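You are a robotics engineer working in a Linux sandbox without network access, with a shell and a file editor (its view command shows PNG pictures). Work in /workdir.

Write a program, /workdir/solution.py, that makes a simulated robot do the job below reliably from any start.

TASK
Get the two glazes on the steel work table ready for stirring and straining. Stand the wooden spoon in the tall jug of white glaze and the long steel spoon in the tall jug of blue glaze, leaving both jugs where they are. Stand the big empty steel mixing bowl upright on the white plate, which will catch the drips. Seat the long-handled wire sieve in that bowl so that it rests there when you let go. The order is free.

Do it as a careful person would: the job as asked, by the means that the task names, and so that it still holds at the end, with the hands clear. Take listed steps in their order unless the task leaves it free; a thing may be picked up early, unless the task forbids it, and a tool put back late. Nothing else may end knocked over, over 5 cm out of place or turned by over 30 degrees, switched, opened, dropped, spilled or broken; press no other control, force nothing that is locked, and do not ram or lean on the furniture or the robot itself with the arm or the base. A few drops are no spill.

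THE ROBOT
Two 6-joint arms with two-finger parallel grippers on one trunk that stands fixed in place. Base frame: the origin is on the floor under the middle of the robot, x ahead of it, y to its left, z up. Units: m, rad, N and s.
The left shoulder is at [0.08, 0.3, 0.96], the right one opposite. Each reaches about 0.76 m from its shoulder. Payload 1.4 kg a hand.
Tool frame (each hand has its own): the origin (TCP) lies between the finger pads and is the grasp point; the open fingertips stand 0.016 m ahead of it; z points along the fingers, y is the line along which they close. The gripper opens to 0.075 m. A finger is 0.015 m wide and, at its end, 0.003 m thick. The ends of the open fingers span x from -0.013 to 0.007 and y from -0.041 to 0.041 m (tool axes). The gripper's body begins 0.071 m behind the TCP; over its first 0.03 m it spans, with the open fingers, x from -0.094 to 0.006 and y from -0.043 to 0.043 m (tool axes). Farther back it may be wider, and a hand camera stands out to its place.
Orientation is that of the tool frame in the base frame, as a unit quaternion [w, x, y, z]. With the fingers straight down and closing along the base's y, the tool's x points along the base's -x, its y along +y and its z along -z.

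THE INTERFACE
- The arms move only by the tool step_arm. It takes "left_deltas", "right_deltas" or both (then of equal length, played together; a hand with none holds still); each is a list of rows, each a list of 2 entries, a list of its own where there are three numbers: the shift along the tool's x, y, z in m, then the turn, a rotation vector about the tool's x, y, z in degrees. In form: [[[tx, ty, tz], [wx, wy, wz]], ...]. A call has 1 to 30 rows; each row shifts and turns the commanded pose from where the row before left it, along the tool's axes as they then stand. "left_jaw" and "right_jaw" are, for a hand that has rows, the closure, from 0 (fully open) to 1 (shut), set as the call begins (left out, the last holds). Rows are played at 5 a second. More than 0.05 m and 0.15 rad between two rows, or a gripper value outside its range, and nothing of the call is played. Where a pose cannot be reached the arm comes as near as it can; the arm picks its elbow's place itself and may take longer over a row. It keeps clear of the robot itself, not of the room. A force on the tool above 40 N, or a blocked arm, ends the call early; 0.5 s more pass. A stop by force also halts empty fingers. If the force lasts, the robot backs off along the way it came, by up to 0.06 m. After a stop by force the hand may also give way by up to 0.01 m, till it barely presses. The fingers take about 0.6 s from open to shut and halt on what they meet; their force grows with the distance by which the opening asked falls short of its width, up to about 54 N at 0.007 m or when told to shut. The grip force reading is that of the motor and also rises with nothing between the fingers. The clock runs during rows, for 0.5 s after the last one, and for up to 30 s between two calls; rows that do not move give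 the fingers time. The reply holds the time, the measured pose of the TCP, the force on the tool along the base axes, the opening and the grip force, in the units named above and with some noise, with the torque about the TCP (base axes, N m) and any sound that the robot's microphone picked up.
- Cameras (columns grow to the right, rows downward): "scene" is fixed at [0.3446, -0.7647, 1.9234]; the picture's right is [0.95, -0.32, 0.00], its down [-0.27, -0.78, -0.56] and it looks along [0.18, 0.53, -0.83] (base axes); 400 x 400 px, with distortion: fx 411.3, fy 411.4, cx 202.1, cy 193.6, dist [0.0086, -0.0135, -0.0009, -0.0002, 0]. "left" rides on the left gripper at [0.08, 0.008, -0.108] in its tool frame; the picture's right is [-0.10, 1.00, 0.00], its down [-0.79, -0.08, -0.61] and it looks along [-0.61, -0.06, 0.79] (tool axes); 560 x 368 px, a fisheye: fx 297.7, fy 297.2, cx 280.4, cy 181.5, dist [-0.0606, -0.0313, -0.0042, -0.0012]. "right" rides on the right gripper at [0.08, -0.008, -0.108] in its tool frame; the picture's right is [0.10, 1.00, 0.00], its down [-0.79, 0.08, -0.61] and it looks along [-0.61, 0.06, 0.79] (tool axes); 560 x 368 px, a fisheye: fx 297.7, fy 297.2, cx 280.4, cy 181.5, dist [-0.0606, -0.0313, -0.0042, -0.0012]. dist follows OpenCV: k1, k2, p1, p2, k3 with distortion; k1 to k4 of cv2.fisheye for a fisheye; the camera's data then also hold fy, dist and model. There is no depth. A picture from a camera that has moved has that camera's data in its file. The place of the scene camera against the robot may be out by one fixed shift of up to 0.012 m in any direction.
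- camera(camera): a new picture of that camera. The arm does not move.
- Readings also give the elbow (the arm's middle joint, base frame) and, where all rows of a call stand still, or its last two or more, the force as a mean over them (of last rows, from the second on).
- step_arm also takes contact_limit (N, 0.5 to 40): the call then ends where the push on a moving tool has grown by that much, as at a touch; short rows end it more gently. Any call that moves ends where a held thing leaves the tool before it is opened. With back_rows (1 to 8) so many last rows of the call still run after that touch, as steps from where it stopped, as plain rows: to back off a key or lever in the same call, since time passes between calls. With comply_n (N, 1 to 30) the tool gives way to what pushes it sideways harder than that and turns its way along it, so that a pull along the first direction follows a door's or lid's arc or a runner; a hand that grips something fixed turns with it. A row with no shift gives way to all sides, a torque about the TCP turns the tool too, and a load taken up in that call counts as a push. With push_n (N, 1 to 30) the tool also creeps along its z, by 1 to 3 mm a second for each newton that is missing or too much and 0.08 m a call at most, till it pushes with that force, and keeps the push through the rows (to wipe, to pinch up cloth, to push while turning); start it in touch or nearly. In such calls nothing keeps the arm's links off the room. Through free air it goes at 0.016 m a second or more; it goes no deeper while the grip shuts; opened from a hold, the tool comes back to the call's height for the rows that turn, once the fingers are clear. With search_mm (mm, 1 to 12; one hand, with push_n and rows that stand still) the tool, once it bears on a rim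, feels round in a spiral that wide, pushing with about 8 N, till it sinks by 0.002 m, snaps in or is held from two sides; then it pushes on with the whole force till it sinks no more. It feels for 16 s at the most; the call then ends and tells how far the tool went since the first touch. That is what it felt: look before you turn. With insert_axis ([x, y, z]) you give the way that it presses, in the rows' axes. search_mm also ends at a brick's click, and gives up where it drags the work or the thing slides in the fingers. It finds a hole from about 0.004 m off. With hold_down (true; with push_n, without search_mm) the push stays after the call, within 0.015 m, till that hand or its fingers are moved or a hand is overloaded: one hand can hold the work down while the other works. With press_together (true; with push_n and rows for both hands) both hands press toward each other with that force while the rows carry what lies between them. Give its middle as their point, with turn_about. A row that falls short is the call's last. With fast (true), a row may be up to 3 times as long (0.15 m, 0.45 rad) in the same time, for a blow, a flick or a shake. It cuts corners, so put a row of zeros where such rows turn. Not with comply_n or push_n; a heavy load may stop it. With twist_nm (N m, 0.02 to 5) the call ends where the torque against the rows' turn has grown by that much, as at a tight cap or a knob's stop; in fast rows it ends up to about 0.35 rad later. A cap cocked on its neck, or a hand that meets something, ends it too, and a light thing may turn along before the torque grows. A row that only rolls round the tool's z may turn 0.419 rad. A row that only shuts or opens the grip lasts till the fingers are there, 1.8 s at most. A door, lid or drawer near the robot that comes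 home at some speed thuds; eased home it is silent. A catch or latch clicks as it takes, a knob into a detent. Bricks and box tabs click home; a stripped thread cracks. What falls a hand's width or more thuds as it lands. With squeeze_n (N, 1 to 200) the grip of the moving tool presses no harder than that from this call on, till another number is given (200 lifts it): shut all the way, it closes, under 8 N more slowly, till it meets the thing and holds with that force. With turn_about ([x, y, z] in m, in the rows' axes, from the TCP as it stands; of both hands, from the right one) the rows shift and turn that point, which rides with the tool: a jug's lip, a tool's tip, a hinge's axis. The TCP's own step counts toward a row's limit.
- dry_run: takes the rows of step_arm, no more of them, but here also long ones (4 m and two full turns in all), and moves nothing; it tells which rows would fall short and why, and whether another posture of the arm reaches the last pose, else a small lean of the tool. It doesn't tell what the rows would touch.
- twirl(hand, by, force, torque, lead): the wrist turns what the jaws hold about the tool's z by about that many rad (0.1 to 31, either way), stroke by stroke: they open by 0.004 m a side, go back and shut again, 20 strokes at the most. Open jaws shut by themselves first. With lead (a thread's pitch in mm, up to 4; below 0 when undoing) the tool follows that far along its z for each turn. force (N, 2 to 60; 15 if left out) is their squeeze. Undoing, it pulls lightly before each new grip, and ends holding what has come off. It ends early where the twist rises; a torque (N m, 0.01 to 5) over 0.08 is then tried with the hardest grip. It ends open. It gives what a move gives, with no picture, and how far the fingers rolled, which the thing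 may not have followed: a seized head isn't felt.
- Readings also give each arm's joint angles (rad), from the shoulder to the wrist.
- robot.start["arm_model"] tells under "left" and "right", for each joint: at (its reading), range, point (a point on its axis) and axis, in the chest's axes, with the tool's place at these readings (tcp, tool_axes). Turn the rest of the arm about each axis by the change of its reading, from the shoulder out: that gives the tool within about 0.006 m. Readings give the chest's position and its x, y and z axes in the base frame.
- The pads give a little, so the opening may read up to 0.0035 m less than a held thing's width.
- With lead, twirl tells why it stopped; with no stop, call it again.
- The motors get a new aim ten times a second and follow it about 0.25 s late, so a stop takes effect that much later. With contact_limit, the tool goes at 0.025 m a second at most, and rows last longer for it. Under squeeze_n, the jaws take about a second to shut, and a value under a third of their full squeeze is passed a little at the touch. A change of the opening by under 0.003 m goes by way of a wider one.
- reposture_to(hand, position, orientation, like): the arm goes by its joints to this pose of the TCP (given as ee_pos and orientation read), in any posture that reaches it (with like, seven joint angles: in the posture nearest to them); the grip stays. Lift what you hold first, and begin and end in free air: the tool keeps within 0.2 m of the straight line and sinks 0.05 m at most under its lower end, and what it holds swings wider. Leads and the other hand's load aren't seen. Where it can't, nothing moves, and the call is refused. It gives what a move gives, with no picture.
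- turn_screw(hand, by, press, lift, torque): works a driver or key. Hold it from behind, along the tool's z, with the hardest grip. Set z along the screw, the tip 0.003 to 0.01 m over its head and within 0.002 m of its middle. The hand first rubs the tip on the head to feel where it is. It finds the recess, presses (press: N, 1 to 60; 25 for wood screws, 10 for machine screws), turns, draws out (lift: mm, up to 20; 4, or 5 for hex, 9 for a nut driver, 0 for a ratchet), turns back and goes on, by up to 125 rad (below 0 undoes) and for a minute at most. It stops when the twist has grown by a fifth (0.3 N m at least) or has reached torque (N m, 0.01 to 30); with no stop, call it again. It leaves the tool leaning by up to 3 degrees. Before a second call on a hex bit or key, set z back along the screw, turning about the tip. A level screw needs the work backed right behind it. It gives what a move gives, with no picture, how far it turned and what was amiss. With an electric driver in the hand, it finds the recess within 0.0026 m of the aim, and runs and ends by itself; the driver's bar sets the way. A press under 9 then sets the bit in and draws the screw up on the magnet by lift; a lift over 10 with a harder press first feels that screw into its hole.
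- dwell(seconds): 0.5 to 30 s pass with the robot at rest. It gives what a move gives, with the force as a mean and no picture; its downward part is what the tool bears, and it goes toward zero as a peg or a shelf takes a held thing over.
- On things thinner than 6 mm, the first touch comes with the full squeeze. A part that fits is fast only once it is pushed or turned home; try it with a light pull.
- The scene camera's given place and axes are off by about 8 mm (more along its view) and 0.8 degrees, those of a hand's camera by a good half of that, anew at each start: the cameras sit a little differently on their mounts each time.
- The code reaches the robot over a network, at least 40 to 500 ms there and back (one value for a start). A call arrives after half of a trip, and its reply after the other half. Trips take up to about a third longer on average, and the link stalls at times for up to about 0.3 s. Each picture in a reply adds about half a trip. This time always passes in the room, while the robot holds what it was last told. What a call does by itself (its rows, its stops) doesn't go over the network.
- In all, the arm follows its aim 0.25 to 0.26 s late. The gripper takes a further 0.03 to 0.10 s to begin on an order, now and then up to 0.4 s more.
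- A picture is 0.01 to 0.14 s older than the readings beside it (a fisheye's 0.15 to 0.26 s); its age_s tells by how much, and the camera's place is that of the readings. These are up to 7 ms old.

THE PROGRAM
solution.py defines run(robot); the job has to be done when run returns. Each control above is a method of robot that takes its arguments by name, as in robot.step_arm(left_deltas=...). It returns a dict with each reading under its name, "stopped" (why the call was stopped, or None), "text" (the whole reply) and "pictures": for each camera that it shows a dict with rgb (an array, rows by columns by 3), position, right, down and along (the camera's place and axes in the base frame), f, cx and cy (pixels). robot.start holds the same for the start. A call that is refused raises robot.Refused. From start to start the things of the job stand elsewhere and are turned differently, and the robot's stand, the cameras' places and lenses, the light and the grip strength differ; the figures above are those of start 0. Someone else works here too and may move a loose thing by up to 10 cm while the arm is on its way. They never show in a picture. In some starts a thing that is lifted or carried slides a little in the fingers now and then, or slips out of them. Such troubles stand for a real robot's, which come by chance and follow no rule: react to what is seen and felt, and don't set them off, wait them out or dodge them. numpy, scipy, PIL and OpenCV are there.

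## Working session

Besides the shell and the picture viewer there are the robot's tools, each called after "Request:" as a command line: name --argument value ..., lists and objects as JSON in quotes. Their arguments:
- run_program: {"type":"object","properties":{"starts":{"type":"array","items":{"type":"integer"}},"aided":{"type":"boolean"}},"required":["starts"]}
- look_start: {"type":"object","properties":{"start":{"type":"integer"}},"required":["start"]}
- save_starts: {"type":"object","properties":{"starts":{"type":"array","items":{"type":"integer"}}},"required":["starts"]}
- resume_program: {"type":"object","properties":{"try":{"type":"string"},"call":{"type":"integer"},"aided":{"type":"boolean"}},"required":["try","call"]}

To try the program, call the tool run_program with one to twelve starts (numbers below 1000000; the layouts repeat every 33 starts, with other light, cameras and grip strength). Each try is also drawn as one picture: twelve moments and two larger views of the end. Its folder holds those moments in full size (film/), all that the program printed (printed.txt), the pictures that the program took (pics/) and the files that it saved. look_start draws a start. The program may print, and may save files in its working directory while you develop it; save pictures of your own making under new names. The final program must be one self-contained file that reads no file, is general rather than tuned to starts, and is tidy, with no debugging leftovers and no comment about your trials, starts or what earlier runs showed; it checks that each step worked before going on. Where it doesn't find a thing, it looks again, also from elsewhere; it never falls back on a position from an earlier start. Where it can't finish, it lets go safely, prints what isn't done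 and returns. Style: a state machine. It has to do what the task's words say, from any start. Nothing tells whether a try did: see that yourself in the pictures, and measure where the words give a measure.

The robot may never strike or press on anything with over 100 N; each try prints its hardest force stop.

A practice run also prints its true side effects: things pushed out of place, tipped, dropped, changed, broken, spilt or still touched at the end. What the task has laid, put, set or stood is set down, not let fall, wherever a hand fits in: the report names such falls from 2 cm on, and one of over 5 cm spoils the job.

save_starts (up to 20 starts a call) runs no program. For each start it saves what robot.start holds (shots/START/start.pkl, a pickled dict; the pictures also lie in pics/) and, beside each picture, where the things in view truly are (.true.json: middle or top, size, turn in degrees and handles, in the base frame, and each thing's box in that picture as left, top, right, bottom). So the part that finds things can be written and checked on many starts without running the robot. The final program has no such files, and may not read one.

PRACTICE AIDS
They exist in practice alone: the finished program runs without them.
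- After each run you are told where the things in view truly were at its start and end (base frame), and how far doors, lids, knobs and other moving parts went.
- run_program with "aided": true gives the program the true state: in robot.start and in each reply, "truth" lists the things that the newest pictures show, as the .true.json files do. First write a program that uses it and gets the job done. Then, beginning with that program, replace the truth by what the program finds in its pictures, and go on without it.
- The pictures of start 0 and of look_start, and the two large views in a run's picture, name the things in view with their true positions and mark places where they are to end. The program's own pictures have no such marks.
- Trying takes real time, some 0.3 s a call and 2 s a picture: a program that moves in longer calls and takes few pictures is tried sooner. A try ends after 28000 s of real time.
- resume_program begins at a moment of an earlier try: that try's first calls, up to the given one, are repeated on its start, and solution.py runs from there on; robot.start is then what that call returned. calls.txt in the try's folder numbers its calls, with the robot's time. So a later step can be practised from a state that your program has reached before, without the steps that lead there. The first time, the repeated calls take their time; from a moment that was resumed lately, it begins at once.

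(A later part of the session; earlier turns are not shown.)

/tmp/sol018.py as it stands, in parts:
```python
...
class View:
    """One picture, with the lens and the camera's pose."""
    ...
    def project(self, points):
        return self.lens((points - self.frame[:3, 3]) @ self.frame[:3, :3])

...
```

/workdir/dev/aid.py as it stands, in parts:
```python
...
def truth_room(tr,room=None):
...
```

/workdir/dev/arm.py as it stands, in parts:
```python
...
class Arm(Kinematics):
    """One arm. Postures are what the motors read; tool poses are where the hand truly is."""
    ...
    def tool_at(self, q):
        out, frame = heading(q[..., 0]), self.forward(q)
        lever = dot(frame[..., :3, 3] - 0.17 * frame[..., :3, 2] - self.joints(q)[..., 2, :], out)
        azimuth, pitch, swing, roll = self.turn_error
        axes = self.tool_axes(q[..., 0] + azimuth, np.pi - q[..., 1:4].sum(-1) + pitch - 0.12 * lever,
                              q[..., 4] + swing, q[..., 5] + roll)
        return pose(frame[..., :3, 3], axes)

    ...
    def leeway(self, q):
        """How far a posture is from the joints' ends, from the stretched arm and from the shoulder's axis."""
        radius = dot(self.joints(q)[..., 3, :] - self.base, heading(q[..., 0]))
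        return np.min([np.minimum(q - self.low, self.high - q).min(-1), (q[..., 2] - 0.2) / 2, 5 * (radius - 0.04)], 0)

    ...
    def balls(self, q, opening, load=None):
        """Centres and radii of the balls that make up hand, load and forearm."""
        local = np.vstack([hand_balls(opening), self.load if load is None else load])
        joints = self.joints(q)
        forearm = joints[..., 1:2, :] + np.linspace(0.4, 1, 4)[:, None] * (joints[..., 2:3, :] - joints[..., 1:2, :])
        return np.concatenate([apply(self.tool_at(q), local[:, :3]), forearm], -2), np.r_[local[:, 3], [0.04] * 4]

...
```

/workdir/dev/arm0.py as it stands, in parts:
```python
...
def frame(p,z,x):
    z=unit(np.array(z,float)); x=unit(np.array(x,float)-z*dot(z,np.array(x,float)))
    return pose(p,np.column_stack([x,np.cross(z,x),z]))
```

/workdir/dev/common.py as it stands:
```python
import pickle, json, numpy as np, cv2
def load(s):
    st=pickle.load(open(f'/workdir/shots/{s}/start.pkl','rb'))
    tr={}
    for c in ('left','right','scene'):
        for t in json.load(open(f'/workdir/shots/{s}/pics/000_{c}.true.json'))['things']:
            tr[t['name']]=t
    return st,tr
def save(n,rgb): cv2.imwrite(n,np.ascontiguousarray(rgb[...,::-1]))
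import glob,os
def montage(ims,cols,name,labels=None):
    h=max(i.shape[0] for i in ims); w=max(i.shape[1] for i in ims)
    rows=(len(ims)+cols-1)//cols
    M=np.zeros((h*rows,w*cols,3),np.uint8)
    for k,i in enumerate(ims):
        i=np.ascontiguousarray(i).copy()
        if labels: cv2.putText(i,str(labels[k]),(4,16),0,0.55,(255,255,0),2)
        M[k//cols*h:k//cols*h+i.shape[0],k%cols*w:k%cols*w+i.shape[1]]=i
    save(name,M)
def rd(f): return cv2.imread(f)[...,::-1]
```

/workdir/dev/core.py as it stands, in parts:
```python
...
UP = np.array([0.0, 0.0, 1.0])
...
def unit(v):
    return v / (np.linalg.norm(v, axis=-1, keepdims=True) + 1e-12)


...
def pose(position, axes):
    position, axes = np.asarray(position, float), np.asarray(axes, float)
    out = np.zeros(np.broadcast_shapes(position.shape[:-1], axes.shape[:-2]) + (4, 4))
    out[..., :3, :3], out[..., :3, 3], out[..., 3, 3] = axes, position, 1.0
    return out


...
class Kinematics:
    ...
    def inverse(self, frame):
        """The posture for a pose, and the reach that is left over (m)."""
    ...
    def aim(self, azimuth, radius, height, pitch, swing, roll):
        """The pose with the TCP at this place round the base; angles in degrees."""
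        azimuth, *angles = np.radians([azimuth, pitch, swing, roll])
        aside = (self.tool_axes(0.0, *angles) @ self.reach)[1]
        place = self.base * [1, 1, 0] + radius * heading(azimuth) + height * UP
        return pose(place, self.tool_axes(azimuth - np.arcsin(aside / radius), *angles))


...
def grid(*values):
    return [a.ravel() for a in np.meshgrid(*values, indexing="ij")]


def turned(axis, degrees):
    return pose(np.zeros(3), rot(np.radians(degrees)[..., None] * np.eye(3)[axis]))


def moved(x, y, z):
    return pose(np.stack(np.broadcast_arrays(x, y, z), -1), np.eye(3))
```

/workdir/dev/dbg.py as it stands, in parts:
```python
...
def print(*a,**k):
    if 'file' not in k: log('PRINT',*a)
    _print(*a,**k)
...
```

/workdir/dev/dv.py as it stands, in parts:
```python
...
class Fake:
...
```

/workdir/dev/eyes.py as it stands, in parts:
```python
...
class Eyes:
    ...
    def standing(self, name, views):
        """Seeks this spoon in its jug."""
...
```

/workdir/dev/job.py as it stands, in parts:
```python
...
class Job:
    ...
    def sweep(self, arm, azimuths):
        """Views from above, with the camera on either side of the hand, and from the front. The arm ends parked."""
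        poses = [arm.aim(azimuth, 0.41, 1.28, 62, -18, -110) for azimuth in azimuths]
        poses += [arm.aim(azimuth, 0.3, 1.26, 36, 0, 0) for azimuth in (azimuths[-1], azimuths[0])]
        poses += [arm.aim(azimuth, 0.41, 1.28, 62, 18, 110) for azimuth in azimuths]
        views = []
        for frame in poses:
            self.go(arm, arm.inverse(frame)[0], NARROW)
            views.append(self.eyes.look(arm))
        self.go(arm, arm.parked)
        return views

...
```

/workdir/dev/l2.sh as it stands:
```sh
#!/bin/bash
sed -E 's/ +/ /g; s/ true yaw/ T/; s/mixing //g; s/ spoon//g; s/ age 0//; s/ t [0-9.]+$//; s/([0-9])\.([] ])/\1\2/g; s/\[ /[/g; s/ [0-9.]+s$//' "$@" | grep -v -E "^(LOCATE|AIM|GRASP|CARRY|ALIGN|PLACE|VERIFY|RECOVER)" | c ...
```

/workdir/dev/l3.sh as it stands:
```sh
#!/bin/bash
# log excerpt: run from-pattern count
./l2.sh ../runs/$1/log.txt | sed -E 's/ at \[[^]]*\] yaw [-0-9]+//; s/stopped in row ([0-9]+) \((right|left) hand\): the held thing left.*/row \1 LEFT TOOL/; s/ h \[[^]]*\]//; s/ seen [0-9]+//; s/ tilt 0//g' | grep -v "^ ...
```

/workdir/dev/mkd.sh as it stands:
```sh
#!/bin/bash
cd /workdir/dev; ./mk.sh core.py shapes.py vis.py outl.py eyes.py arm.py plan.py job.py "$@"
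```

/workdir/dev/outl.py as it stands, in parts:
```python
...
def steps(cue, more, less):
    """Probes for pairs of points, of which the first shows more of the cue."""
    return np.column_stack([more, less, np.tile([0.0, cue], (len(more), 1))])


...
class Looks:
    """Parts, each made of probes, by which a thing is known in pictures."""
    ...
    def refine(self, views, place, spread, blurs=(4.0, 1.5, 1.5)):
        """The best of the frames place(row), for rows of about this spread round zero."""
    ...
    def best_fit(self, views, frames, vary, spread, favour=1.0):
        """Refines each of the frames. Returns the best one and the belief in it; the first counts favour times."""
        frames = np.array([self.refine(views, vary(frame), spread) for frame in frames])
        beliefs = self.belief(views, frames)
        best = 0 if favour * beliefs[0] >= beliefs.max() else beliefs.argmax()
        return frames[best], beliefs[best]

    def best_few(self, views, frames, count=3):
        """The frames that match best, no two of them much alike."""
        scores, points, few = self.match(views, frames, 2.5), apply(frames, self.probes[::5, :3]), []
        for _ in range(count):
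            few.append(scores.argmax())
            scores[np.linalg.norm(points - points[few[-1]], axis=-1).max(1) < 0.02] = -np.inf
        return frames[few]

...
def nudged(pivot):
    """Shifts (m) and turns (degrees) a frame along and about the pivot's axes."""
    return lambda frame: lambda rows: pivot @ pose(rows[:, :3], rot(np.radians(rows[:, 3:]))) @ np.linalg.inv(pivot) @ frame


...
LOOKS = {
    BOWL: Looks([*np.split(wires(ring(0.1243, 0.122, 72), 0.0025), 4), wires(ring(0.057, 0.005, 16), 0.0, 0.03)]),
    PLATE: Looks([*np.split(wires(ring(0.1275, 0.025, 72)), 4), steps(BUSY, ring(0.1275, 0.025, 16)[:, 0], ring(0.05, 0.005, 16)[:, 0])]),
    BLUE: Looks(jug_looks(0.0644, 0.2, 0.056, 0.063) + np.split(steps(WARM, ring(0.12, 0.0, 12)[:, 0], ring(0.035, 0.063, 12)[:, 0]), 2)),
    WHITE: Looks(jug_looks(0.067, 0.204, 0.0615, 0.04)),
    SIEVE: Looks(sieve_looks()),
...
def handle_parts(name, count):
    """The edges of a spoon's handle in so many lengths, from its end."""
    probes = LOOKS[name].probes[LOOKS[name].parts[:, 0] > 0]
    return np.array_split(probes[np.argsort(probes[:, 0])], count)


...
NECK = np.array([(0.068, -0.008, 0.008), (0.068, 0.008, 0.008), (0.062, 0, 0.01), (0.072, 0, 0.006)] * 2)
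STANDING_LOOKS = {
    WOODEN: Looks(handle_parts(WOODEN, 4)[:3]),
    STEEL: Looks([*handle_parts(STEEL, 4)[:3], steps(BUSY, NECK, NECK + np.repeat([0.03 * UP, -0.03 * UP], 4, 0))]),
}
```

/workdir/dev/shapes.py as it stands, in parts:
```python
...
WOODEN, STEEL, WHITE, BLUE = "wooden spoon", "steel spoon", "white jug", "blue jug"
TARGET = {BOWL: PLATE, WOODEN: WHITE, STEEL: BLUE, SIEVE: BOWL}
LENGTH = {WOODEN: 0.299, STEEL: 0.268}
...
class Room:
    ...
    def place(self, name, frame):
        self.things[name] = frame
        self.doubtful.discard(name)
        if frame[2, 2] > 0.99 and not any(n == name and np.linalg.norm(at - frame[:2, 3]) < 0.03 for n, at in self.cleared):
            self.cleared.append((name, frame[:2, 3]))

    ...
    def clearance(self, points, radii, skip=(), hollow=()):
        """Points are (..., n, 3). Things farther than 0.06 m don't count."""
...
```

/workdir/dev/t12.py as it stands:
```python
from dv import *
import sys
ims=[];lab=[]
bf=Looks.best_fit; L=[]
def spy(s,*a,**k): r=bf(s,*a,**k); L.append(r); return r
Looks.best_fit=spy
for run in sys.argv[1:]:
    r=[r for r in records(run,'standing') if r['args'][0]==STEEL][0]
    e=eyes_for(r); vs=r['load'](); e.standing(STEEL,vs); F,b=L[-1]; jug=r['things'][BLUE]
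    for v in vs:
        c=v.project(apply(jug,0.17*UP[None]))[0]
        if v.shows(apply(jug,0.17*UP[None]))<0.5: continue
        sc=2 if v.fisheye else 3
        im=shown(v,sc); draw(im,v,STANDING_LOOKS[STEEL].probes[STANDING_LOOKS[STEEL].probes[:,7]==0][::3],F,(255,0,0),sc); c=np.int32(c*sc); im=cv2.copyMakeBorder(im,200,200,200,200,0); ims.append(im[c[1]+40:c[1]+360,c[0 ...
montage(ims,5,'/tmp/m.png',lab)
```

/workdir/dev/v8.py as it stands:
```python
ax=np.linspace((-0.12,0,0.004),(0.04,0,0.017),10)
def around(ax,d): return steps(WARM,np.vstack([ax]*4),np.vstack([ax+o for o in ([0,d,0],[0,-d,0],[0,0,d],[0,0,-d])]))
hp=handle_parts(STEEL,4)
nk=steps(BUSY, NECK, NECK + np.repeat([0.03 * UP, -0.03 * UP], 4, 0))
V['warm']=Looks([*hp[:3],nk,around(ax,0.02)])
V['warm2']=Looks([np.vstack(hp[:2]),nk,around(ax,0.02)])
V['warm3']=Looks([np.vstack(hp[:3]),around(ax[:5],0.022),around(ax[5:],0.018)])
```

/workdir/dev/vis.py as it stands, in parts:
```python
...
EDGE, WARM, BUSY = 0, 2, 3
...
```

```bash
cd /workdir/dev; cat > p13.py <<'E'
from dv import *
st,tr=load(0); arm=Arm(Fake(st),'right'); print(np.degrees(arm.low).round(),np.degrees(arm.high).round(),arm.base,arm.links)
v=View(st['pictures']['right'])
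for r,z,p in [(0.3,1.25,50),(0.3,1.22,40),(0.26,1.22,40),(0.22,1.22,40),(0.25,1.2,36),(0.2,1.2,36),(0.25,1.23,43),(0.2,1.24,42),(0.3,1.23,44)]:
    q,sl=arm.inverse(arm.aim(25,r,z,p,0,0)); v.frame=arm.tool_at(q)@arm.mount
    print(r,z,p,np.degrees(q).round(),'%.2f %.2f'%(sl,arm.leeway(q)),v.frame[:3,3],[v.project(np.array([[.51,-.062,h]]))[0].round() for h in (0.9,1.1,1.17)],[v.project(np.array([[.487,-.219,h]]))[0].round() for h in (0.9,1.1,1.2)])
E
python p13.py
```

```text
[-148.  -88.  -12.  -74.  -88. -118.] [173. 118. 161. 102.  88. 118.] [ 0.06 -0.3   0.96] [0.02 0.26 0.25 0.07]
0.3 1.25 50 [25. -2. 34. 98. -0.  0.] 0.02 0.06 [ 0.21 -0.24  1.26] [array([305., -33.]), array([299.,  68.]), array([296., 121.])] [array([218., -68.]), array([180.,  30.]), array([160., 121.])]
0.3 1.22 40 [ 25.   4.  30. 106.  -0.   0.] 0.02 -0.07 [ 0.22 -0.24  1.25] [array([299.,  13.]), array([294., 122.]), array([291., 177.])] [array([213., -28.]), array([174.,  81.]), array([154., 176.])]
0.26 1.22 40 [ 25.  -5.  38. 106.   0.  -0.] 0.03 -0.08 [ 0.18 -0.25  1.25] [array([296.,  28.]), array([291., 134.]), array([288., 184.])] [array([215., -11.]), array([182.,  98.]), array([167., 185.])]
0.22 1.22 40 [ 25. -12.  44. 108.  -0.   0.] 0.04 -0.11 [ 0.14 -0.27  1.25] [array([294.,  42.]), array([288., 143.]), array([285., 189.])] [array([217.,   6.]), array([189., 113.]), array([177., 192.])]
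0.25 1.2 36 [ 25.  -7.  45. 106.  -0.   0.] 0.04 -0.07 [ 0.17 -0.26  1.24] [array([293.,  54.]), array([288., 164.]), array([285., 213.])] [array([212.,  15.]), array([180., 130.]), array([166., 216.])]
0.2 1.2 36 [ 25. -16.  51. 109.  -0.   0.] 0.05 -0.12 [ 0.13 -0.28  1.24] [array([290.,  71.]), array([285., 174.]), array([282., 219.])] [array([215.,  36.]), array([189., 146.]), array([178., 223.])]
0.25 1.23 43 [ 25.  -8.  39. 105.  -0.   0.] 0.03 -0.06 [ 0.17 -0.26  1.25] [array([297.,  17.]), array([291., 119.]), array([288., 168.])] [array([217., -20.]), array([186.,  86.]), array([171., 169.])]
0.2 1.24 42 [ 25. -12.  36. 114.  -0.   0.] 0.03 -0.21 [ 0.13 -0.28  1.27] [array([294.,  33.]), array([288., 129.]), array([285., 172.])] [array([220.,  -1.]), array([195.,  99.]), array([183., 172.])]
0.3 1.23 44 [ 25.   1.  33. 102.  -0.   0.] 0.02 -0.01 [ 0.22 -0.24  1.25] [array([301.,  -5.]), array([296., 102.]), array([293., 156.])] [array([215., -44.]), array([176.,  62.]), array([157., 156.])]
```

```bash
cd /workdir/dev; sed -i 's/arm.aim(azimuth, 0.3, 1.26, 36, 0, 0)/arm.aim(azimuth, 0.27, 1.23, 50, 0, 0)/' job.py; cat > p13.py <<'E'
from dv import *
for s in (0,5,13):
  st,tr=load(s); A=[Arm(Fake(st),h) for h in ('right','left')]; room=truth_room(tr)
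  for name,yaw in ((WOODEN,-5),(STEEL,26)): room.place(name,moved(*room.things[TARGET[name]][:3,3])@turned(2,yaw)@moved(0,0,0.009)@turned(1,108.0)@moved(-LENGTH[name]/2,0,-0.008))
  for arm in A:
    o=[]
    for az in range(-55,56,10):
        q,sl=arm.inverse(arm.aim(az,0.27,1.23,50,0,0)); o.append(room.clearance(*arm.balls(q,0.004)).min())
    print(s,arm.hand,np.degrees(q).round(),'%.2f %.2f'%(sl,arm.leeway(q)),np.round(o,3))
E
python p13.py
```

```text
0 right [ 55. -13.  50.  93.  -0.   0.] 0.05 0.16 [0.06 0.06 0.06 0.06 0.06 0.06 0.06 0.06 0.06 0.06 0.06 0.06]
0 left [ 55. -13.  50.  93.   0.  -0.] 0.05 0.16 [0.06 0.06 0.06 0.06 0.06 0.06 0.06 0.06 0.06 0.06 0.06 0.06]
5 right [ 55. -13.  50.  93.  -0.   0.] 0.05 0.16 [0.06 0.06 0.06 0.06 0.06 0.06 0.06 0.06 0.06 0.06 0.06 0.06]
5 left [ 55. -13.  50.  93.  -0.   0.] 0.05 0.16 [0.06 0.06 0.06 0.06 0.06 0.06 0.06 0.06 0.06 0.06 0.06 0.06]
13 right [ 55. -13.  50.  93.   0.   0.] 0.05 0.16 [0.06 0.06 0.06 0.06 0.06 0.06 0.06 0.06 0.06 0.06 0.06 0.06]
13 left [ 55. -13.  50.  93.   0.   0.] 0.05 0.16 [0.06 0.06 0.06 0.06 0.06 0.06 0.06 0.06 0.06 0.06 0.06 0.06]
```

```bash
cd /workdir/dev; ./mkd.sh dbg.py; rm -rf ../runs/031_*
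```

```text
(no output)
```

Request:
run_program --starts '[312,313,319,321,324,326]' --aided true

```text
start 312: the program ran to its end; ended at 580 s after 285 calls; force stops 0; side effects: none; picture: runs/032_start312/film.png
truly, at the start (base frame, m): wooden spoon middle [0.46, -0.43, 0.908], turned 90.0 degrees; white glaze jug middle [0.482, -0.201, 1.002], turned -75.0 degrees; serving spoon middle [0.52, -0.45, 0.911], turned 90.0 degrees; blue glaze jug middle [0.492, -0.068, 1.0], turned 16.0 degrees; steel mixing bowl middle [0.65, -0.45, 0.962], turned 90.0 degrees; plate top [0.515, 0.16, 0.905], turned 90.0 degrees; sieve middle [0.524, 0.496, 0.946], turned -178.0 degrees; white plate middle [0.515, 0.16, 0.913], turned 90.0 degrees; teal gel colour middle [0.478, -0.647, 0.956], turned 85.0 degrees; large sponge crumb middle [0.492, 0.012, 0.904], turned 110.0 degrees; lid middle [0.478, -0.647, 1.008], turned 85.0 degrees; egg yellow gel colour middle [0.49, -0.699, 0.956], turned 100.0 degrees; white gel colour middle [0.478, -0.751, 0.956], turned 115.0 degrees
truly, at the end (base frame, m): wooden spoon middle [0.445, -0.214, 1.047], turned -9.0 degrees; white glaze jug middle [0.482, -0.201, 1.002], turned -75.0 degrees; serving spoon middle [0.536, -0.04, 1.033], turned -150.0 degrees; blue glaze jug middle [0.492, -0.068, 1.0], turned 16.0 degrees; steel mixing bowl middle [0.518, 0.167, 0.967], turned 127.0 degrees; sieve middle [0.482, 0.237, 0.99], turned 111.0 degrees; lid middle [0.478, -0.647, 1.008], turned 85.0 degrees; teal gel colour middle [0.478, -0.647, 0.956], turned 85.0 degrees; lid middle [0.478, -0.751, 1.008], turned 115.0 degrees

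start 313: the program ran to its end; ended at 675 s after 318 calls; force stops 0; side effects: none; picture: runs/032_start313/film.png
truly, at the start (base frame, m): wooden spoon middle [0.46, -0.43, 0.908], turned 90.0 degrees; white glaze jug middle [0.482, -0.201, 1.002], turned -75.0 degrees; serving spoon middle [0.52, -0.45, 0.911], turned 90.0 degrees; blue glaze jug middle [0.492, -0.068, 1.0], turned 16.0 degrees; steel mixing bowl middle [0.65, -0.45, 0.962], turned 90.0 degrees; plate top [0.515, 0.16, 0.905], turned 90.0 degrees; sieve middle [0.517, 0.498, 0.946], turned -91.0 degrees; white plate middle [0.515, 0.16, 0.913], turned 90.0 degrees; teal gel colour middle [0.478, -0.647, 0.956], turned 85.0 degrees; large sponge crumb middle [0.492, 0.012, 0.904], turned 110.0 degrees; lid middle [0.478, -0.647, 1.008], turned 85.0 degrees; egg yellow gel colour middle [0.49, -0.699, 0.956], turned 100.0 degrees; white gel colour middle [0.478, -0.751, 0.956], turned 115.0 degrees
truly, at the end (base frame, m): wooden spoon middle [0.444, -0.215, 1.048], turned 5.0 degrees; white glaze jug middle [0.482, -0.201, 1.002], turned -75.0 degrees; serving spoon middle [0.476, -0.078, 1.032], turned 18.0 degrees; blue glaze jug middle [0.492, -0.068, 1.0], turned 16.0 degrees; steel mixing bowl middle [0.512, 0.163, 0.967], turned 142.0 degrees; sieve middle [0.474, 0.087, 0.992], turned -119.0 degrees; lid middle [0.478, -0.647, 1.008], turned 85.0 degrees; teal gel colour middle [0.478, -0.647, 0.956], turned 85.0 degrees; lid middle [0.478, -0.751, 1.008], turned 115.0 degrees
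AIM: the steel spoon is not where it was

start 319: the program ran to its end; ended at 650 s after 338 calls; force stops 0; side effects: none; picture: runs/032_start319/film.png
truly, at the start (base frame, m): wooden spoon middle [0.46, -0.38, 0.908], turned 90.0 degrees; white glaze jug middle [0.482, -0.151, 1.002], turned -75.0 degrees; serving spoon middle [0.52, -0.4, 0.911], turned 90.0 degrees; blue glaze jug middle [0.492, -0.018, 1.0], turned 16.0 degrees; steel mixing bowl middle [0.65, -0.4, 0.962], turned 90.0 degrees; plate top [0.515, 0.21, 0.905], turned 90.0 degrees; sieve middle [0.477, 0.522, 0.946], turned 86.0 degrees; teal gel colour middle [0.478, -0.597, 0.956], turned 85.0 degrees; white plate middle [0.515, 0.21, 0.913], turned 90.0 degrees; egg yellow gel colour middle [0.49, -0.649, 0.956], turned 100.0 degrees; white gel colour middle [0.478, -0.701, 0.956], turned 115.0 degrees; lid middle [0.478, -0.597, 1.008], turned 85.0 degrees; lid middle [0.49, -0.649, 1.008], turned 100.0 degrees; lid middle [0.478, -0.701, 1.008], turned 115.0 degrees; red rubber spatula middle [0.534, -0.817, 1.02], turned 101.0 degrees; utensil crock middle [0.54, -0.84, 0.98], turned 90.0 degrees
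truly, at the end (base frame, m): wooden spoon middle [0.441, -0.167, 1.05], turned 4.0 degrees; white glaze jug middle [0.482, -0.151, 1.002], turned -75.0 degrees; serving spoon middle [0.532, -0.005, 1.028], turned -158.0 degrees; blue glaze jug middle [0.492, -0.018, 1.0], turned 16.0 degrees; steel mixing bowl middle [0.519, 0.22, 0.967], turned 122.0 degrees; plate top [0.515, 0.21, 0.905], turned 90.0 degrees; sieve middle [0.518, 0.301, 0.991], turned 97.0 degrees; lid middle [0.478, -0.597, 1.008], turned 85.0 degrees; lid middle [0.49, -0.649, 1.008], turned 100.0 degrees; lid middle [0.478, -0.701, 1.008], turned 115.0 degrees; teal gel colour middle [0.478, -0.597, 0.956], turned 85.0 degrees
AIM: the steel spoon is not where it was

start 321: the program ran to its end; ended at 992 s after 467 calls; force stops 0; side effects: none; picture: runs/032_start321/film.png
truly, at the start (base frame, m): wooden spoon middle [0.51, -0.38, 0.908], turned 90.0 degrees; white glaze jug middle [0.532, -0.151, 1.002], turned -75.0 degrees; serving spoon middle [0.57, -0.4, 0.911], turned 90.0 degrees; blue glaze jug middle [0.542, -0.018, 1.0], turned 16.0 degrees; steel mixing bowl middle [0.7, -0.4, 0.962], turned 90.0 degrees; plate top [0.565, 0.21, 0.905], turned 90.0 degrees; sieve middle [0.577, 0.468, 0.946], turned 179.0 degrees; teal gel colour middle [0.528, -0.597, 0.956], turned 85.0 degrees; white plate middle [0.565, 0.21, 0.913], turned 90.0 degrees; egg yellow gel colour middle [0.54, -0.649, 0.956], turned 100.0 degrees; lid middle [0.528, -0.597, 1.008], turned 85.0 degrees; white gel colour middle [0.528, -0.701, 0.956], turned 115.0 degrees; lid middle [0.54, -0.649, 1.008], turned 100.0 degrees; lid middle [0.528, -0.701, 1.008], turned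 115.0 degrees; large sponge crumb middle [0.542, 0.062, 0.904], turned 110.0 degrees; red rubber spatula middle [0.584, -0.817, 1.02], turned 101.0 degrees
truly, at the end (base frame, m): wooden spoon middle [0.495, -0.167, 1.048], turned -2.0 degrees; white glaze jug middle [0.532, -0.151, 1.002], turned -75.0 degrees; serving spoon middle [0.526, -0.036, 1.034], turned 31.0 degrees; blue glaze jug middle [0.542, -0.018, 1.0], turned 16.0 degrees; steel mixing bowl middle [0.573, 0.215, 0.967], turned 124.0 degrees; sieve middle [0.542, 0.284, 0.99], turned 119.0 degrees; lid middle [0.528, -0.597, 1.008], turned 85.0 degrees; lid middle [0.54, -0.649, 1.008], turned 100.0 degrees; lid middle [0.528, -0.701, 1.008], turned 115.0 degrees; teal gel colour middle [0.528, -0.597, 0.956], turned 85.0 degrees
CARRY: stopped in row 13 (right hand): the held thing left the tool; the commanded pose is now the measured one
LOCATE: the steel spoon is nowhere to be seen
LOCATE: the steel spoon is nowhere to be seen
Not done: the steel spoon is not seen in the blue jug.

start 324: the program ran to its end; ended at 668 s after 315 calls; force stops 0; side effects: none; picture: runs/032_start324/film.png
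truly, at the start (base frame, m): wooden spoon middle [0.41, -0.48, 0.908], turned 90.0 degrees; white glaze jug middle [0.432, -0.251, 1.002], turned -75.0 degrees; griddle stand middle [-1.115, -0.322, 0.325], turned 90.0 degrees; serving spoon middle [0.667, -0.401, 0.911], turned -3.0 degrees; blue glaze jug middle [0.442, -0.118, 1.0], turned 16.0 degrees; steel mixing bowl middle [0.66, -0.531, 0.962], turned -3.0 degrees; plate top [0.465, 0.11, 0.905], turned 90.0 degrees; sieve middle [0.48, 0.44, 0.946], turned -180.0 degrees; teal gel colour middle [0.428, -0.697, 0.956], turned 85.0 degrees; white plate middle [0.465, 0.11, 0.913], turned 90.0 degrees; lid middle [0.428, -0.697, 1.008], turned 85.0 degrees; egg yellow gel colour middle [0.44, -0.749, 0.956], turned 100.0 degrees; white gel colour middle [0.428, -0.801, 0.956], turned 115.0 degrees; lid middle [0.44, -0.749, 1.008], turned 100.0 degrees; lid middle [0.428, -0.801, 1.008], turned 115.0 degrees; red rubber spatula middle [0.484, -0.917, 1.02], turned 101.0 degrees
truly, at the end (base frame, m): wooden spoon middle [0.422, -0.285, 1.036], turned 36.0 degrees; white glaze jug middle [0.432, -0.251, 1.002], turned -75.0 degrees; griddle stand middle [-1.115, -0.322, 0.325], turned 90.0 degrees; serving spoon middle [0.421, -0.099, 1.036], turned 19.0 degrees; blue glaze jug middle [0.442, -0.118, 1.0], turned 16.0 degrees; steel mixing bowl middle [0.459, 0.123, 0.967], turned 66.0 degrees; plate top [0.465, 0.11, 0.905], turned 90.0 degrees; sieve middle [0.453, 0.203, 0.991], turned 91.0 degrees; lid middle [0.428, -0.697, 1.008], turned 85.0 degrees; lid middle [0.44, -0.749, 1.008], turned 100.0 degrees; teal gel colour middle [0.428, -0.697, 0.956], turned 85.0 degrees
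truly, parts that move: glucose pump slides from 0 (shut) to 22 (open) mm: -0 at the start, -0 to -0 on the way, -0 at the end
AIM: the steel spoon is not where it was

start 326: the program ran to its end; ended at 724 s after 405 calls; force stops 0; side effects: none; picture: runs/032_start326/film.png
truly, at the start (base frame, m): wooden spoon middle [0.41, -0.48, 0.908], turned 90.0 degrees; white glaze jug middle [0.432, -0.251, 1.002], turned -75.0 degrees; serving spoon middle [0.47, -0.5, 0.911], turned 90.0 degrees; blue glaze jug middle [0.442, -0.118, 1.0], turned 16.0 degrees; steel mixing bowl middle [0.6, -0.5, 0.962], turned 90.0 degrees; plate top [0.465, 0.11, 0.905], turned 90.0 degrees; sieve middle [0.461, 0.434, 0.946], turned 90.0 degrees; teal gel colour middle [0.428, -0.697, 0.956], turned 85.0 degrees; lid middle [0.428, -0.697, 1.008], turned 85.0 degrees; egg yellow gel colour middle [0.44, -0.749, 0.956], turned 100.0 degrees; lid middle [0.44, -0.749, 1.008], turned 100.0 degrees; white gel colour middle [0.428, -0.801, 0.956], turned 115.0 degrees; lid middle [0.428, -0.801, 1.008], turned 115.0 degrees; gold cake board middle [0.515, 0.74, 0.901], turned 90.0 degrees; utensil crock middle [0.49, -0.94, 0.98], turned 90.0 degrees; white plate middle [0.465, 0.11, 0.913], turned 90.0 degrees
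truly, at the end (base frame, m): wooden spoon middle [0.42, -0.283, 1.037], turned 24.0 degrees; white glaze jug middle [0.432, -0.251, 1.002], turned -75.0 degrees; serving spoon middle [0.424, -0.136, 1.034], turned 28.0 degrees; blue glaze jug middle [0.445, -0.125, 1.0], turned 24.0 degrees; steel mixing bowl middle [0.471, 0.119, 0.967], turned 145.0 degrees; sieve middle [0.476, 0.198, 0.991], turned 94.0 degrees; lid middle [0.428, -0.697, 1.008], turned 85.0 degrees; lid middle [0.44, -0.749, 1.008], turned 100.0 degrees; teal gel colour middle [0.428, -0.697, 0.956], turned 85.0 degrees
truly, parts that move: glucose pump slides from 0 (shut) to 22 (open) mm: -0 at the start, -0 to -0 on the way, -0 at the end
AIM: the mixing bowl is not where it was
CARRY: stopped in row 12 (right hand): the held thing left the tool; the commanded pose is now the measured one
CARRY: the wooden spoon has slipped out
CARRY: stopped in row 11 (right hand): the held thing left the tool; the commanded pose is now the measured one
```

```bash
cd /workdir/dev; for d in ../runs/032_*; do echo $(basename $d) $(grep "standing steel" $d/log.txt | sed -E 's/.*spoon ([0-9.]+) .*ERR (\[[^]]*\]).*/\1\2/' | tr -d '.' | tr -s ' ') "| wood" $(grep "standing wooden" $d/log.txt | awk '{print $4}') "| seated" $(grep "seated" $d/log.txt | awk '{print $2}'); done; ./l3.sh 032_start326 'APPROACH wooden' 62 | cut -c1-150; grep -h "MOVED" ../runs/032_start321/log.txt | cut -c1-150
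```

```text
032_start312 051[-2 -2 4] 055[-3 -5 -1] | wood 0.71 0.71 | seated 0.65 0.66
032_start313 041[-8 -4 5] 036[-9 -4 9] | wood 0.59 0.58 | seated 0.65 0.65
032_start319 038[ 8 -10 10] 034[13 -8 8] | wood 0.52 0.53 | seated 0.72 0.72
032_start321 024[19 3 -8] 028[17 2 -8] 030[17 8 -7] 033[-10 -0 5] 034[-10 0 6] | wood 0.56 0.58 | seated 0.64 0.66
032_start324 037[-12 -6 3] 043[-9 -4 3] | wood 0.62 0.56 | seated 0.69 0.69
032_start326 042[-8 5 -0] 046[-14 13 -1] | wood 0.67 0.65 | seated 0.65 0.65
APPROACH wooden call 115
 plan right direct [-0.101 0 0.02 ] [-0.26 0.05 -0.96] [-39 35 58 77 -13 49]
 recheck wooden 0.73 ERR [-9 2 0] T 90
 recheck wooden 0.64 ERR [-4 -2 0] T 90
 grip 0.0 -> 0.0112 call 126
 STOP 127 row 12 LEFT TOOL
 grip 0.036 -> 0.036 call 128
 search wooden True 0.79 ERR [-10 2 0] T 90 tilt 13
APPROACH wooden call 145
 plan right direct [-0.101 0 0.02 ] [-0.26 0.05 -0.96] [-38 37 55 78 -13 48]
 recheck wooden 0.72 ERR [-8 1 0] T 90 tilt 13
 recheck wooden 0.72 ERR [-4 -4 0] T 90 tilt 13
 grip 0.0 -> 0.011 call 158
PRINT CARRY: the wooden has slipped out
 !!MOVED wooden [0.419, -0.497, 0.921] 90.0 14 -> [0.418, -0.499, 0.908] 90.0 13 calls 159 160
 grip 0.036 -> 0.036 call 160
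 search wooden True 0.78 ERR [-9 2 0] T 90 tilt 13
APPROACH wooden call 177
 plan right direct [-0.101 0 0.02 ] [-0.26 0.05 -0.96] [-40 40 49 80 -13 47]
 recheck wooden 0.75 ERR [-7 0 0] T 90 tilt 13
 recheck wooden 0.81 ERR [-4 -5 0] T 90 tilt 13
 grip 0.0 -> 0.011 call 190
 over change inf [-22 -21 138 -63 50 23]
 held wooden 0.39 shift [4 2 -2] turn [-1 -1 -1] open 0.011 tilt 117 ERR [-8 5 1] T -16 tilt 111
 recheck white jug 0.81 ERR [-5 5 -0] T -75
 over change 0.09 [-22 -22 136 -58 50 22]
 grip 0.036 -> 0.0362 call 202
 recheck white jug 0.81 ERR [-7 2 -0] T -75
 standing wooden 0.67 tilt 112 ERR [-13 -3 2] T 24 tilt 119
APPROACH steel call 219
 plan right direct [-0.086 0 0.018] [-0.17 -0 -0.98] [-37 53 28 90 -7 52]
 recheck steel 0.90 ERR [-3 -1 -1] T 90
 recheck steel 0.90 ERR [-5 -3 -1] T 90
 grip 0.0 -> 0.0158 call 234
 STOP 236 row 11 LEFT TOOL
 grip 0.036 -> 0.036 call 237
 search steel True 0.93 ERR [-5 -3 -1] T 95 tilt 14
APPROACH steel call 254
 plan right TURN [0.024 0 0.023] [-0.17 -0.25 -0.95] [-36 50 35 74 3 48]
 recheck steel 1.06 ERR [-1 2 -1] T 95 tilt 14
 recheck steel 0.91 ERR [-2 1 -1] T 95 tilt 14
 grip 0.0 -> 0.0077 call 268
TURN steel call 268
 grip 0.036 -> 0.0357 call 270
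 search steel True 0.84 ERR [-5 3 -1] T 50 tilt 10
APPROACH steel call 288
 plan right direct [-0.096 0 0.018] [0 -0 -1] [-43 35 60 82 1 85]
 recheck steel 0.94 ERR [0 1 -1] T 50 tilt 10
 recheck steel 0.95 ERR [3 2 -1] T 50 tilt 10
 grip 0.0 -> 0.0158 call 301
 over change inf [28 -25 134 -33 -3 -3]
 held steel 0.39 shift [1 1 9] turn [1 -2 1] open 0.0158 tilt 136 ERR [-3 5 13] T 28 tilt 136
 recheck blue jug 0.95 ERR [-7 8 0] T 24
 over change 0.10 [27 -28 134 -28 -2 -4]
 grip 0.036 -> 0.0357 call 313
 recheck blue jug 0.95 ERR [-6 9 0] T 24
 standing steel 0.42 tilt 105 ERR [-8 5 -0] T 28 tilt 108
APPROACH sieve call 330
 plan left direct [0.051 0.063 0.059] [-0.03 -0.32 -0.95] [29 11 84 67 -11 -28]
 recheck sieve 0.62 ERR [-0 2 1] T 90
 recheck sieve 0.59 ERR [0 4 1] T 90
 sighted 0.79 of 55 [1 3 -4] ERR [-2 5 -0] T 90
    !!MOVED mixing bowl [0.574, 0.215, 0.967] 124.0 0 -> [0.572, 0.218, 0.97] 124.0 3 calls 363 364
    !!MOVED mixing bowl [0.572, 0.218, 0.97] 124.0 3 -> [0.573, 0.215, 0.967] 124.0 0 calls 364 365
```

```bash
cd /workdir/dev; OMP_NUM_THREADS=1 python t12.py 032_start321 032_start313; OMP_NUM_THREADS=1 timeout 500 python b_stand.py '032_*' s v8.py
```

```text
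now [0.24 0.25 0.28 0.33 0.37 0.38 0.39 0.4  0.4  0.41 0.42 0.42 0.42 0.43 0.44 0.44 0.46 0.46 0.47 0.49 0.51 0.51 0.52 0.53 0.55] [0.39 0.31 0.24 0.23 0.22 0.22 0.21 0.21]
warm [0.24 0.25 0.26 0.26 0.27 0.29 0.29 0.3  0.31 0.31 0.31 0.32 0.33 0.34 0.35 0.36 0.36 0.37 0.37 0.38 0.39 0.4  0.42 0.49 0.51] [0.2  0.19 0.17 0.17 0.17 0.17 0.16 0.15]
warm2 [0.2  0.22 0.22 0.23 0.23 0.24 0.25 0.25 0.25 0.26 0.26 0.27 0.28 0.28 0.3  0.32 0.32 0.32 0.33 0.33 0.33 0.35 0.37 0.4  0.44] [0.26 0.2  0.19 0.17 0.17 0.15 0.15 0.14]
warm3 [0.12 0.13 0.18 0.2  0.21 0.21 0.21 0.21 0.23 0.24 0.27 0.27 0.3  0.3  0.32 0.33 0.34 0.35 0.36 0.37 0.38 0.41 0.42 0.49 0.51] [0.23 0.21 0.2  0.19 0.18 0.17 0.15 0.15]
```

View /tmp/m.png

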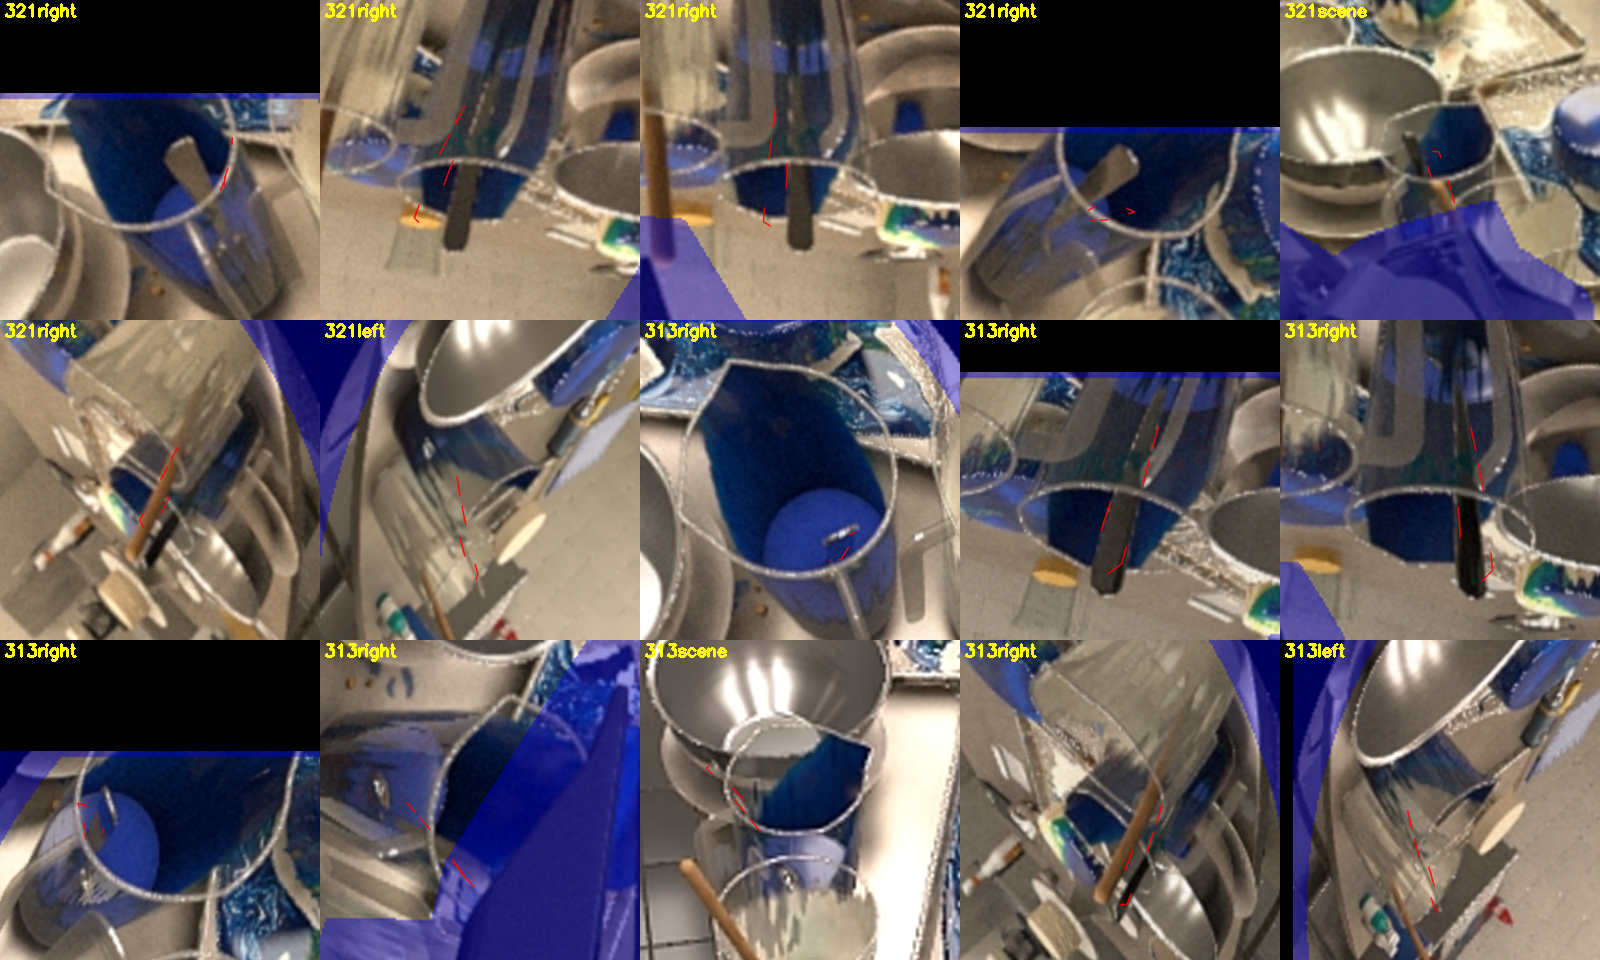

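```bash
cd /workdir/dev; cat > v8.py <<'E'
ax=np.linspace((-0.12,0,0.004),(0.04,0,0.017),10)
def around(ax,d): return steps(WARM,np.vstack([ax]*4),np.vstack([ax+o for o in ([0,d,0],[0,-d,0],[0,0,d],[0,0,-d])]))
hp=handle_parts(STEEL,4)
nk=steps(BUSY, NECK, NECK + np.repeat([0.03 * UP, -0.03 * UP], 4, 0))
L0=V['now']; LW=Looks([*hp[:3],nk,around(ax,0.02)]); LH=Looks(hp[:3]); LHW=Looks([*hp[:3],around(ax,0.02)])
vary=lambda frame: nudged(frame @ moved(-0.07, 0, 0.008))(frame)
def fine(looks,step=4.0,count=8,spread=(0.004, 0.005, 0.005, 25, 3, 3)):
    def f(e,name,views):
        jug=e.room.things[TARGET[name]]
        ar, foot, aside, roll = grid(np.arange(0, 360, step), (-0.04, -0.015, 0.01), (-0.12,0,0.12), np.arange(0, 180, 45.0))
        rimpt=moved(0.06,0,0.2)
        frames = (jug @ turned(2, ar) @ rimpt@turned(0,np.degrees(aside))@np.linalg.inv(rimpt)@ moved(foot, 0, 0.008) @ turned(1, 90 + np.degrees((0.058 - foot) / 0.2))
                  @ turned(0, roll) @ moved(-LENGTH[name] / 2, 0, -0.008))
        return looks.best_fit(views, looks.best_few(views, frames, count),vary,spread)
    return f
def oracle(looks):
    def f(e,name,views):
        t=r['truth'][name]; c=np.array(t['centre']); x=unit(c-t['handles'][0])
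        if c[2]<1: return None,0
        y=unit(np.cross(UP,x)); F=pose(c,np.column_stack([x,y,np.cross(x,y)]))
        return looks.best_fit(views,F@turned(0,np.arange(0,360,45.0))@moved(0,0,-0.011),vary,(0.004,0.005,0.005,25,3,3))
    return f
V={'now':L0,'oracle':oracle(L0),'oracleH':oracle(LH),'fine':fine(L0),'fineW':fine(LW),'fineH':fine(LH),'fineHW':fine(LHW)}
E
OMP_NUM_THREADS=1 timeout 570 python b_stand.py '032_start3[12][1369]' s v8.py -v
```

```text
032_start313 97 search mixing neg | 0.21 | 0.00 | 0.00 | 0.31 | 0.20 | 0.34 | 0.23
032_start313 139 standing wooden neg | 0.21 | 0.00 | 0.00 | 0.22 | 0.16 | 0.39 | 0.27
032_start313 237 standing steel  POS | 0.41  10 | 0.40   8 | 0.45  11 | 0.40   6 | 0.33  13 | 0.47  12 | 0.31  12
032_start313 284 search mixing POS | 0.40  13 | 0.39   9 | 0.47   5 | 0.42  16 | 0.29  18 | 0.49  14 | 0.32  16
032_start313 300 standing wooden POS | 0.39   5 | 0.40   5 | 0.44   2 | 0.39   7 | 0.35   6 | 0.45   8 | 0.37   5
032_start313 316 search mixing POS | 0.40  11 | 0.40   7 | 0.48   1 | 0.40  14 | 0.27   5 | 0.50   6 | 0.33  13
032_start319 93 search mixing neg | 0.24 | 0.00 | 0.00 | 0.25 | 0.17 | 0.28 | 0.22
032_start319 137 standing wooden neg | 0.23 | 0.00 | 0.00 | 0.31 | 0.20 | 0.29 | 0.23
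032_start319 262 standing steel  POS | 0.38  16 | 0.37  13 | 0.43  15 | 0.38  14 | 0.36  14 | 0.41  10 | 0.37  18
032_start319 304 search mixing POS | 0.42   8 | 0.46   3 | 0.50   5 | 0.43   8 | 0.42   9 | 0.50  12 | 0.45  11
032_start319 320 standing wooden POS | 0.33  17 | 0.35  12 | 0.41   9 | 0.33  12 | 0.33  13 | 0.41   8 | 0.32  18
032_start319 336 search mixing POS | 0.42   5 | 0.46   3 | 0.50   6 | 0.48   8 | 0.43   6 | 0.50  10 | 0.45  10
032_start321 93 search mixing neg | 0.18 | 0.00 | 0.00 | 0.23 | 0.16 | 0.24 | 0.14
032_start321 138 standing wooden neg | 0.22 | 0.00 | 0.00 | 0.22 | 0.20 | 0.23 | 0.20
032_start321 242 standing steel  POS | 0.24  21 | 0.23   6 | 0.26   7 | 0.29  28 | 0.27   7 | 0.33  27 | 0.25  41
032_start321 258 standing steel  POS | 0.28  19 | 0.22   4 | 0.24   7 | 0.31  29 | 0.24   7 | 0.35  22 | 0.25   6
032_start321 382 search mixing POS | 0.44  11 | 0.44   9 | 0.51   8 | 0.44  12 | 0.31  18 | 0.52   5 | 0.33  12
032_start321 449 standing wooden POS | 0.25  23 | 0.24   4 | 0.28   3 | 0.25  22 | 0.25   9 | 0.30  14 | 0.25   8
032_start321 465 search mixing POS | 0.46   9 | 0.45   7 | 0.49   6 | 0.45  10 | 0.30  17 | 0.50   6 | 0.32  11
032_start326 115 search mixing neg | 0.31 | 0.00 | 0.00 | 0.32 | 0.18 | 0.47 | 0.18
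032_start326 219 standing wooden neg | 0.39 | 0.00 | 0.00 | 0.28 | 0.17 | 0.38 | 0.26
032_start326 330 standing steel  POS | 0.42   9 | 0.43   7 | 0.40   4 | 0.44  10 | 0.36   4 | 0.40  10 | 0.33   7
032_start326 371 search mixing POS | 0.52  12 | 0.49   2 | 0.56   3 | 0.51  15 | 0.31  17 | 0.61  18 | 0.34  24
032_start326 387 standing wooden POS | 0.46  19 | 0.44   6 | 0.48   6 | 0.47  13 | 0.37  16 | 0.47   6 | 0.38   7
032_start326 403 search mixing POS | 0.49  18 | 0.48   2 | 0.56   4 | 0.51  16 | 0.29  28 | 0.57   7 | 0.35  25
now [0.24 0.25 0.28 0.33 0.38 0.39 0.4  0.4  0.41 0.42 0.42 0.42 0.44 0.46 0.46 0.49 0.52] [0.39 0.31 0.24 0.23 0.22 0.21 0.21 0.18]
oracle [0.22 0.23 0.24 0.35 0.37 0.39 0.4  0.4  0.4  0.43 0.44 0.44 0.45 0.46 0.46 0.48 0.49] [0 0 0 0 0 0 0 0]
oracleH [0.24 0.26 0.28 0.4  0.41 0.43 0.44 0.45 0.47 0.48 0.48 0.49 0.5  0.5  0.51 0.56 0.56] [0 0 0 0 0 0 0 0]
fine [0.25 0.29 0.31 0.33 0.38 0.39 0.4  0.4  0.42 0.43 0.44 0.44 0.45 0.47 0.48 0.51 0.51] [0.32 0.31 0.31 0.28 0.25 0.23 0.22 0.22]
fineW [0.24 0.25 0.27 0.27 0.29 0.29 0.3  0.31 0.31 0.33 0.33 0.35 0.36 0.36 0.37 0.42 0.43] [0.2  0.2  0.2  0.18 0.17 0.17 0.16 0.16]
fineH [0.3  0.33 0.35 0.4  0.41 0.41 0.45 0.47 0.47 0.49 0.5  0.5  0.5  0.5  0.52 0.57 0.61] [0.47 0.39 0.38 0.34 0.29 0.28 0.24 0.23]
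fineHW [0.25 0.25 0.25 0.31 0.32 0.32 0.32 0.33 0.33 0.33 0.34 0.35 0.37 0.37 0.38 0.45 0.45] [0.27 0.26 0.23 0.23 0.22 0.2  0.18 0.14]
```

```bash
cd /workdir/dev; cat >> v8.py <<'E'
def steadied(e,name,views):
    if getattr(steadied,'k',None) is views: return steadied.v
    out=[]; jug=e.room.things[name]
    for view in views:
        seen=LOOKS[name].refine([view],nudged(view.frame)(jug),(0.002,0.002,0.005,1.2,1.2,0.5))
        v=copy.copy(view); v.frame=jug@np.linalg.inv(seen)@view.frame; out.append(v)
    steadied.k,steadied.v=views,out
    return out
def st(f): return lambda e,name,views:f(e,name,steadied(e,TARGET[name],views))
def plain(looks):
    def f(e,name,views):
        STANDING_LOOKS[name]=looks; e.standing(name,views); return last['r']
    return f
V={'s_now':st(plain(L0)),'s_warm':st(plain(LW)),'s_fineW':st(fine(LW)),'s_HW':st(plain(LHW))}
E
OMP_NUM_THREADS=1 timeout 570 python b_stand.py '032_*' s v8.py
```

```text
s_now [0.26 0.26 0.27 0.32 0.35 0.35 0.37 0.37 0.38 0.39 0.39 0.4  0.41 0.41 0.43 0.45 0.46 0.46 0.46 0.49 0.51 0.51 0.51 0.53 0.56] [0.3  0.28 0.24 0.24 0.24 0.23 0.22 0.2 ]
s_warm [0.23 0.24 0.25 0.25 0.25 0.26 0.26 0.27 0.27 0.27 0.29 0.31 0.32 0.33 0.34 0.36 0.37 0.37 0.38 0.38 0.44 0.45 0.47 0.47 0.52] [0.22 0.2  0.19 0.16 0.16 0.16 0.15 0.13]
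s_fineW [0.24 0.24 0.25 0.26 0.27 0.27 0.27 0.27 0.28 0.29 0.31 0.31 0.33 0.33 0.34 0.36 0.37 0.38 0.39 0.41 0.45 0.46 0.47 0.47 0.49] [0.23 0.2  0.19 0.19 0.18 0.18 0.17 0.16]
s_HW [0.23 0.23 0.25 0.26 0.27 0.27 0.27 0.28 0.29 0.3  0.32 0.33 0.33 0.34 0.34 0.35 0.39 0.45 0.45 0.46 0.49 0.49 0.56 0.6  0.63] [0.22 0.22 0.22 0.22 0.2  0.19 0.19 0.19]
```

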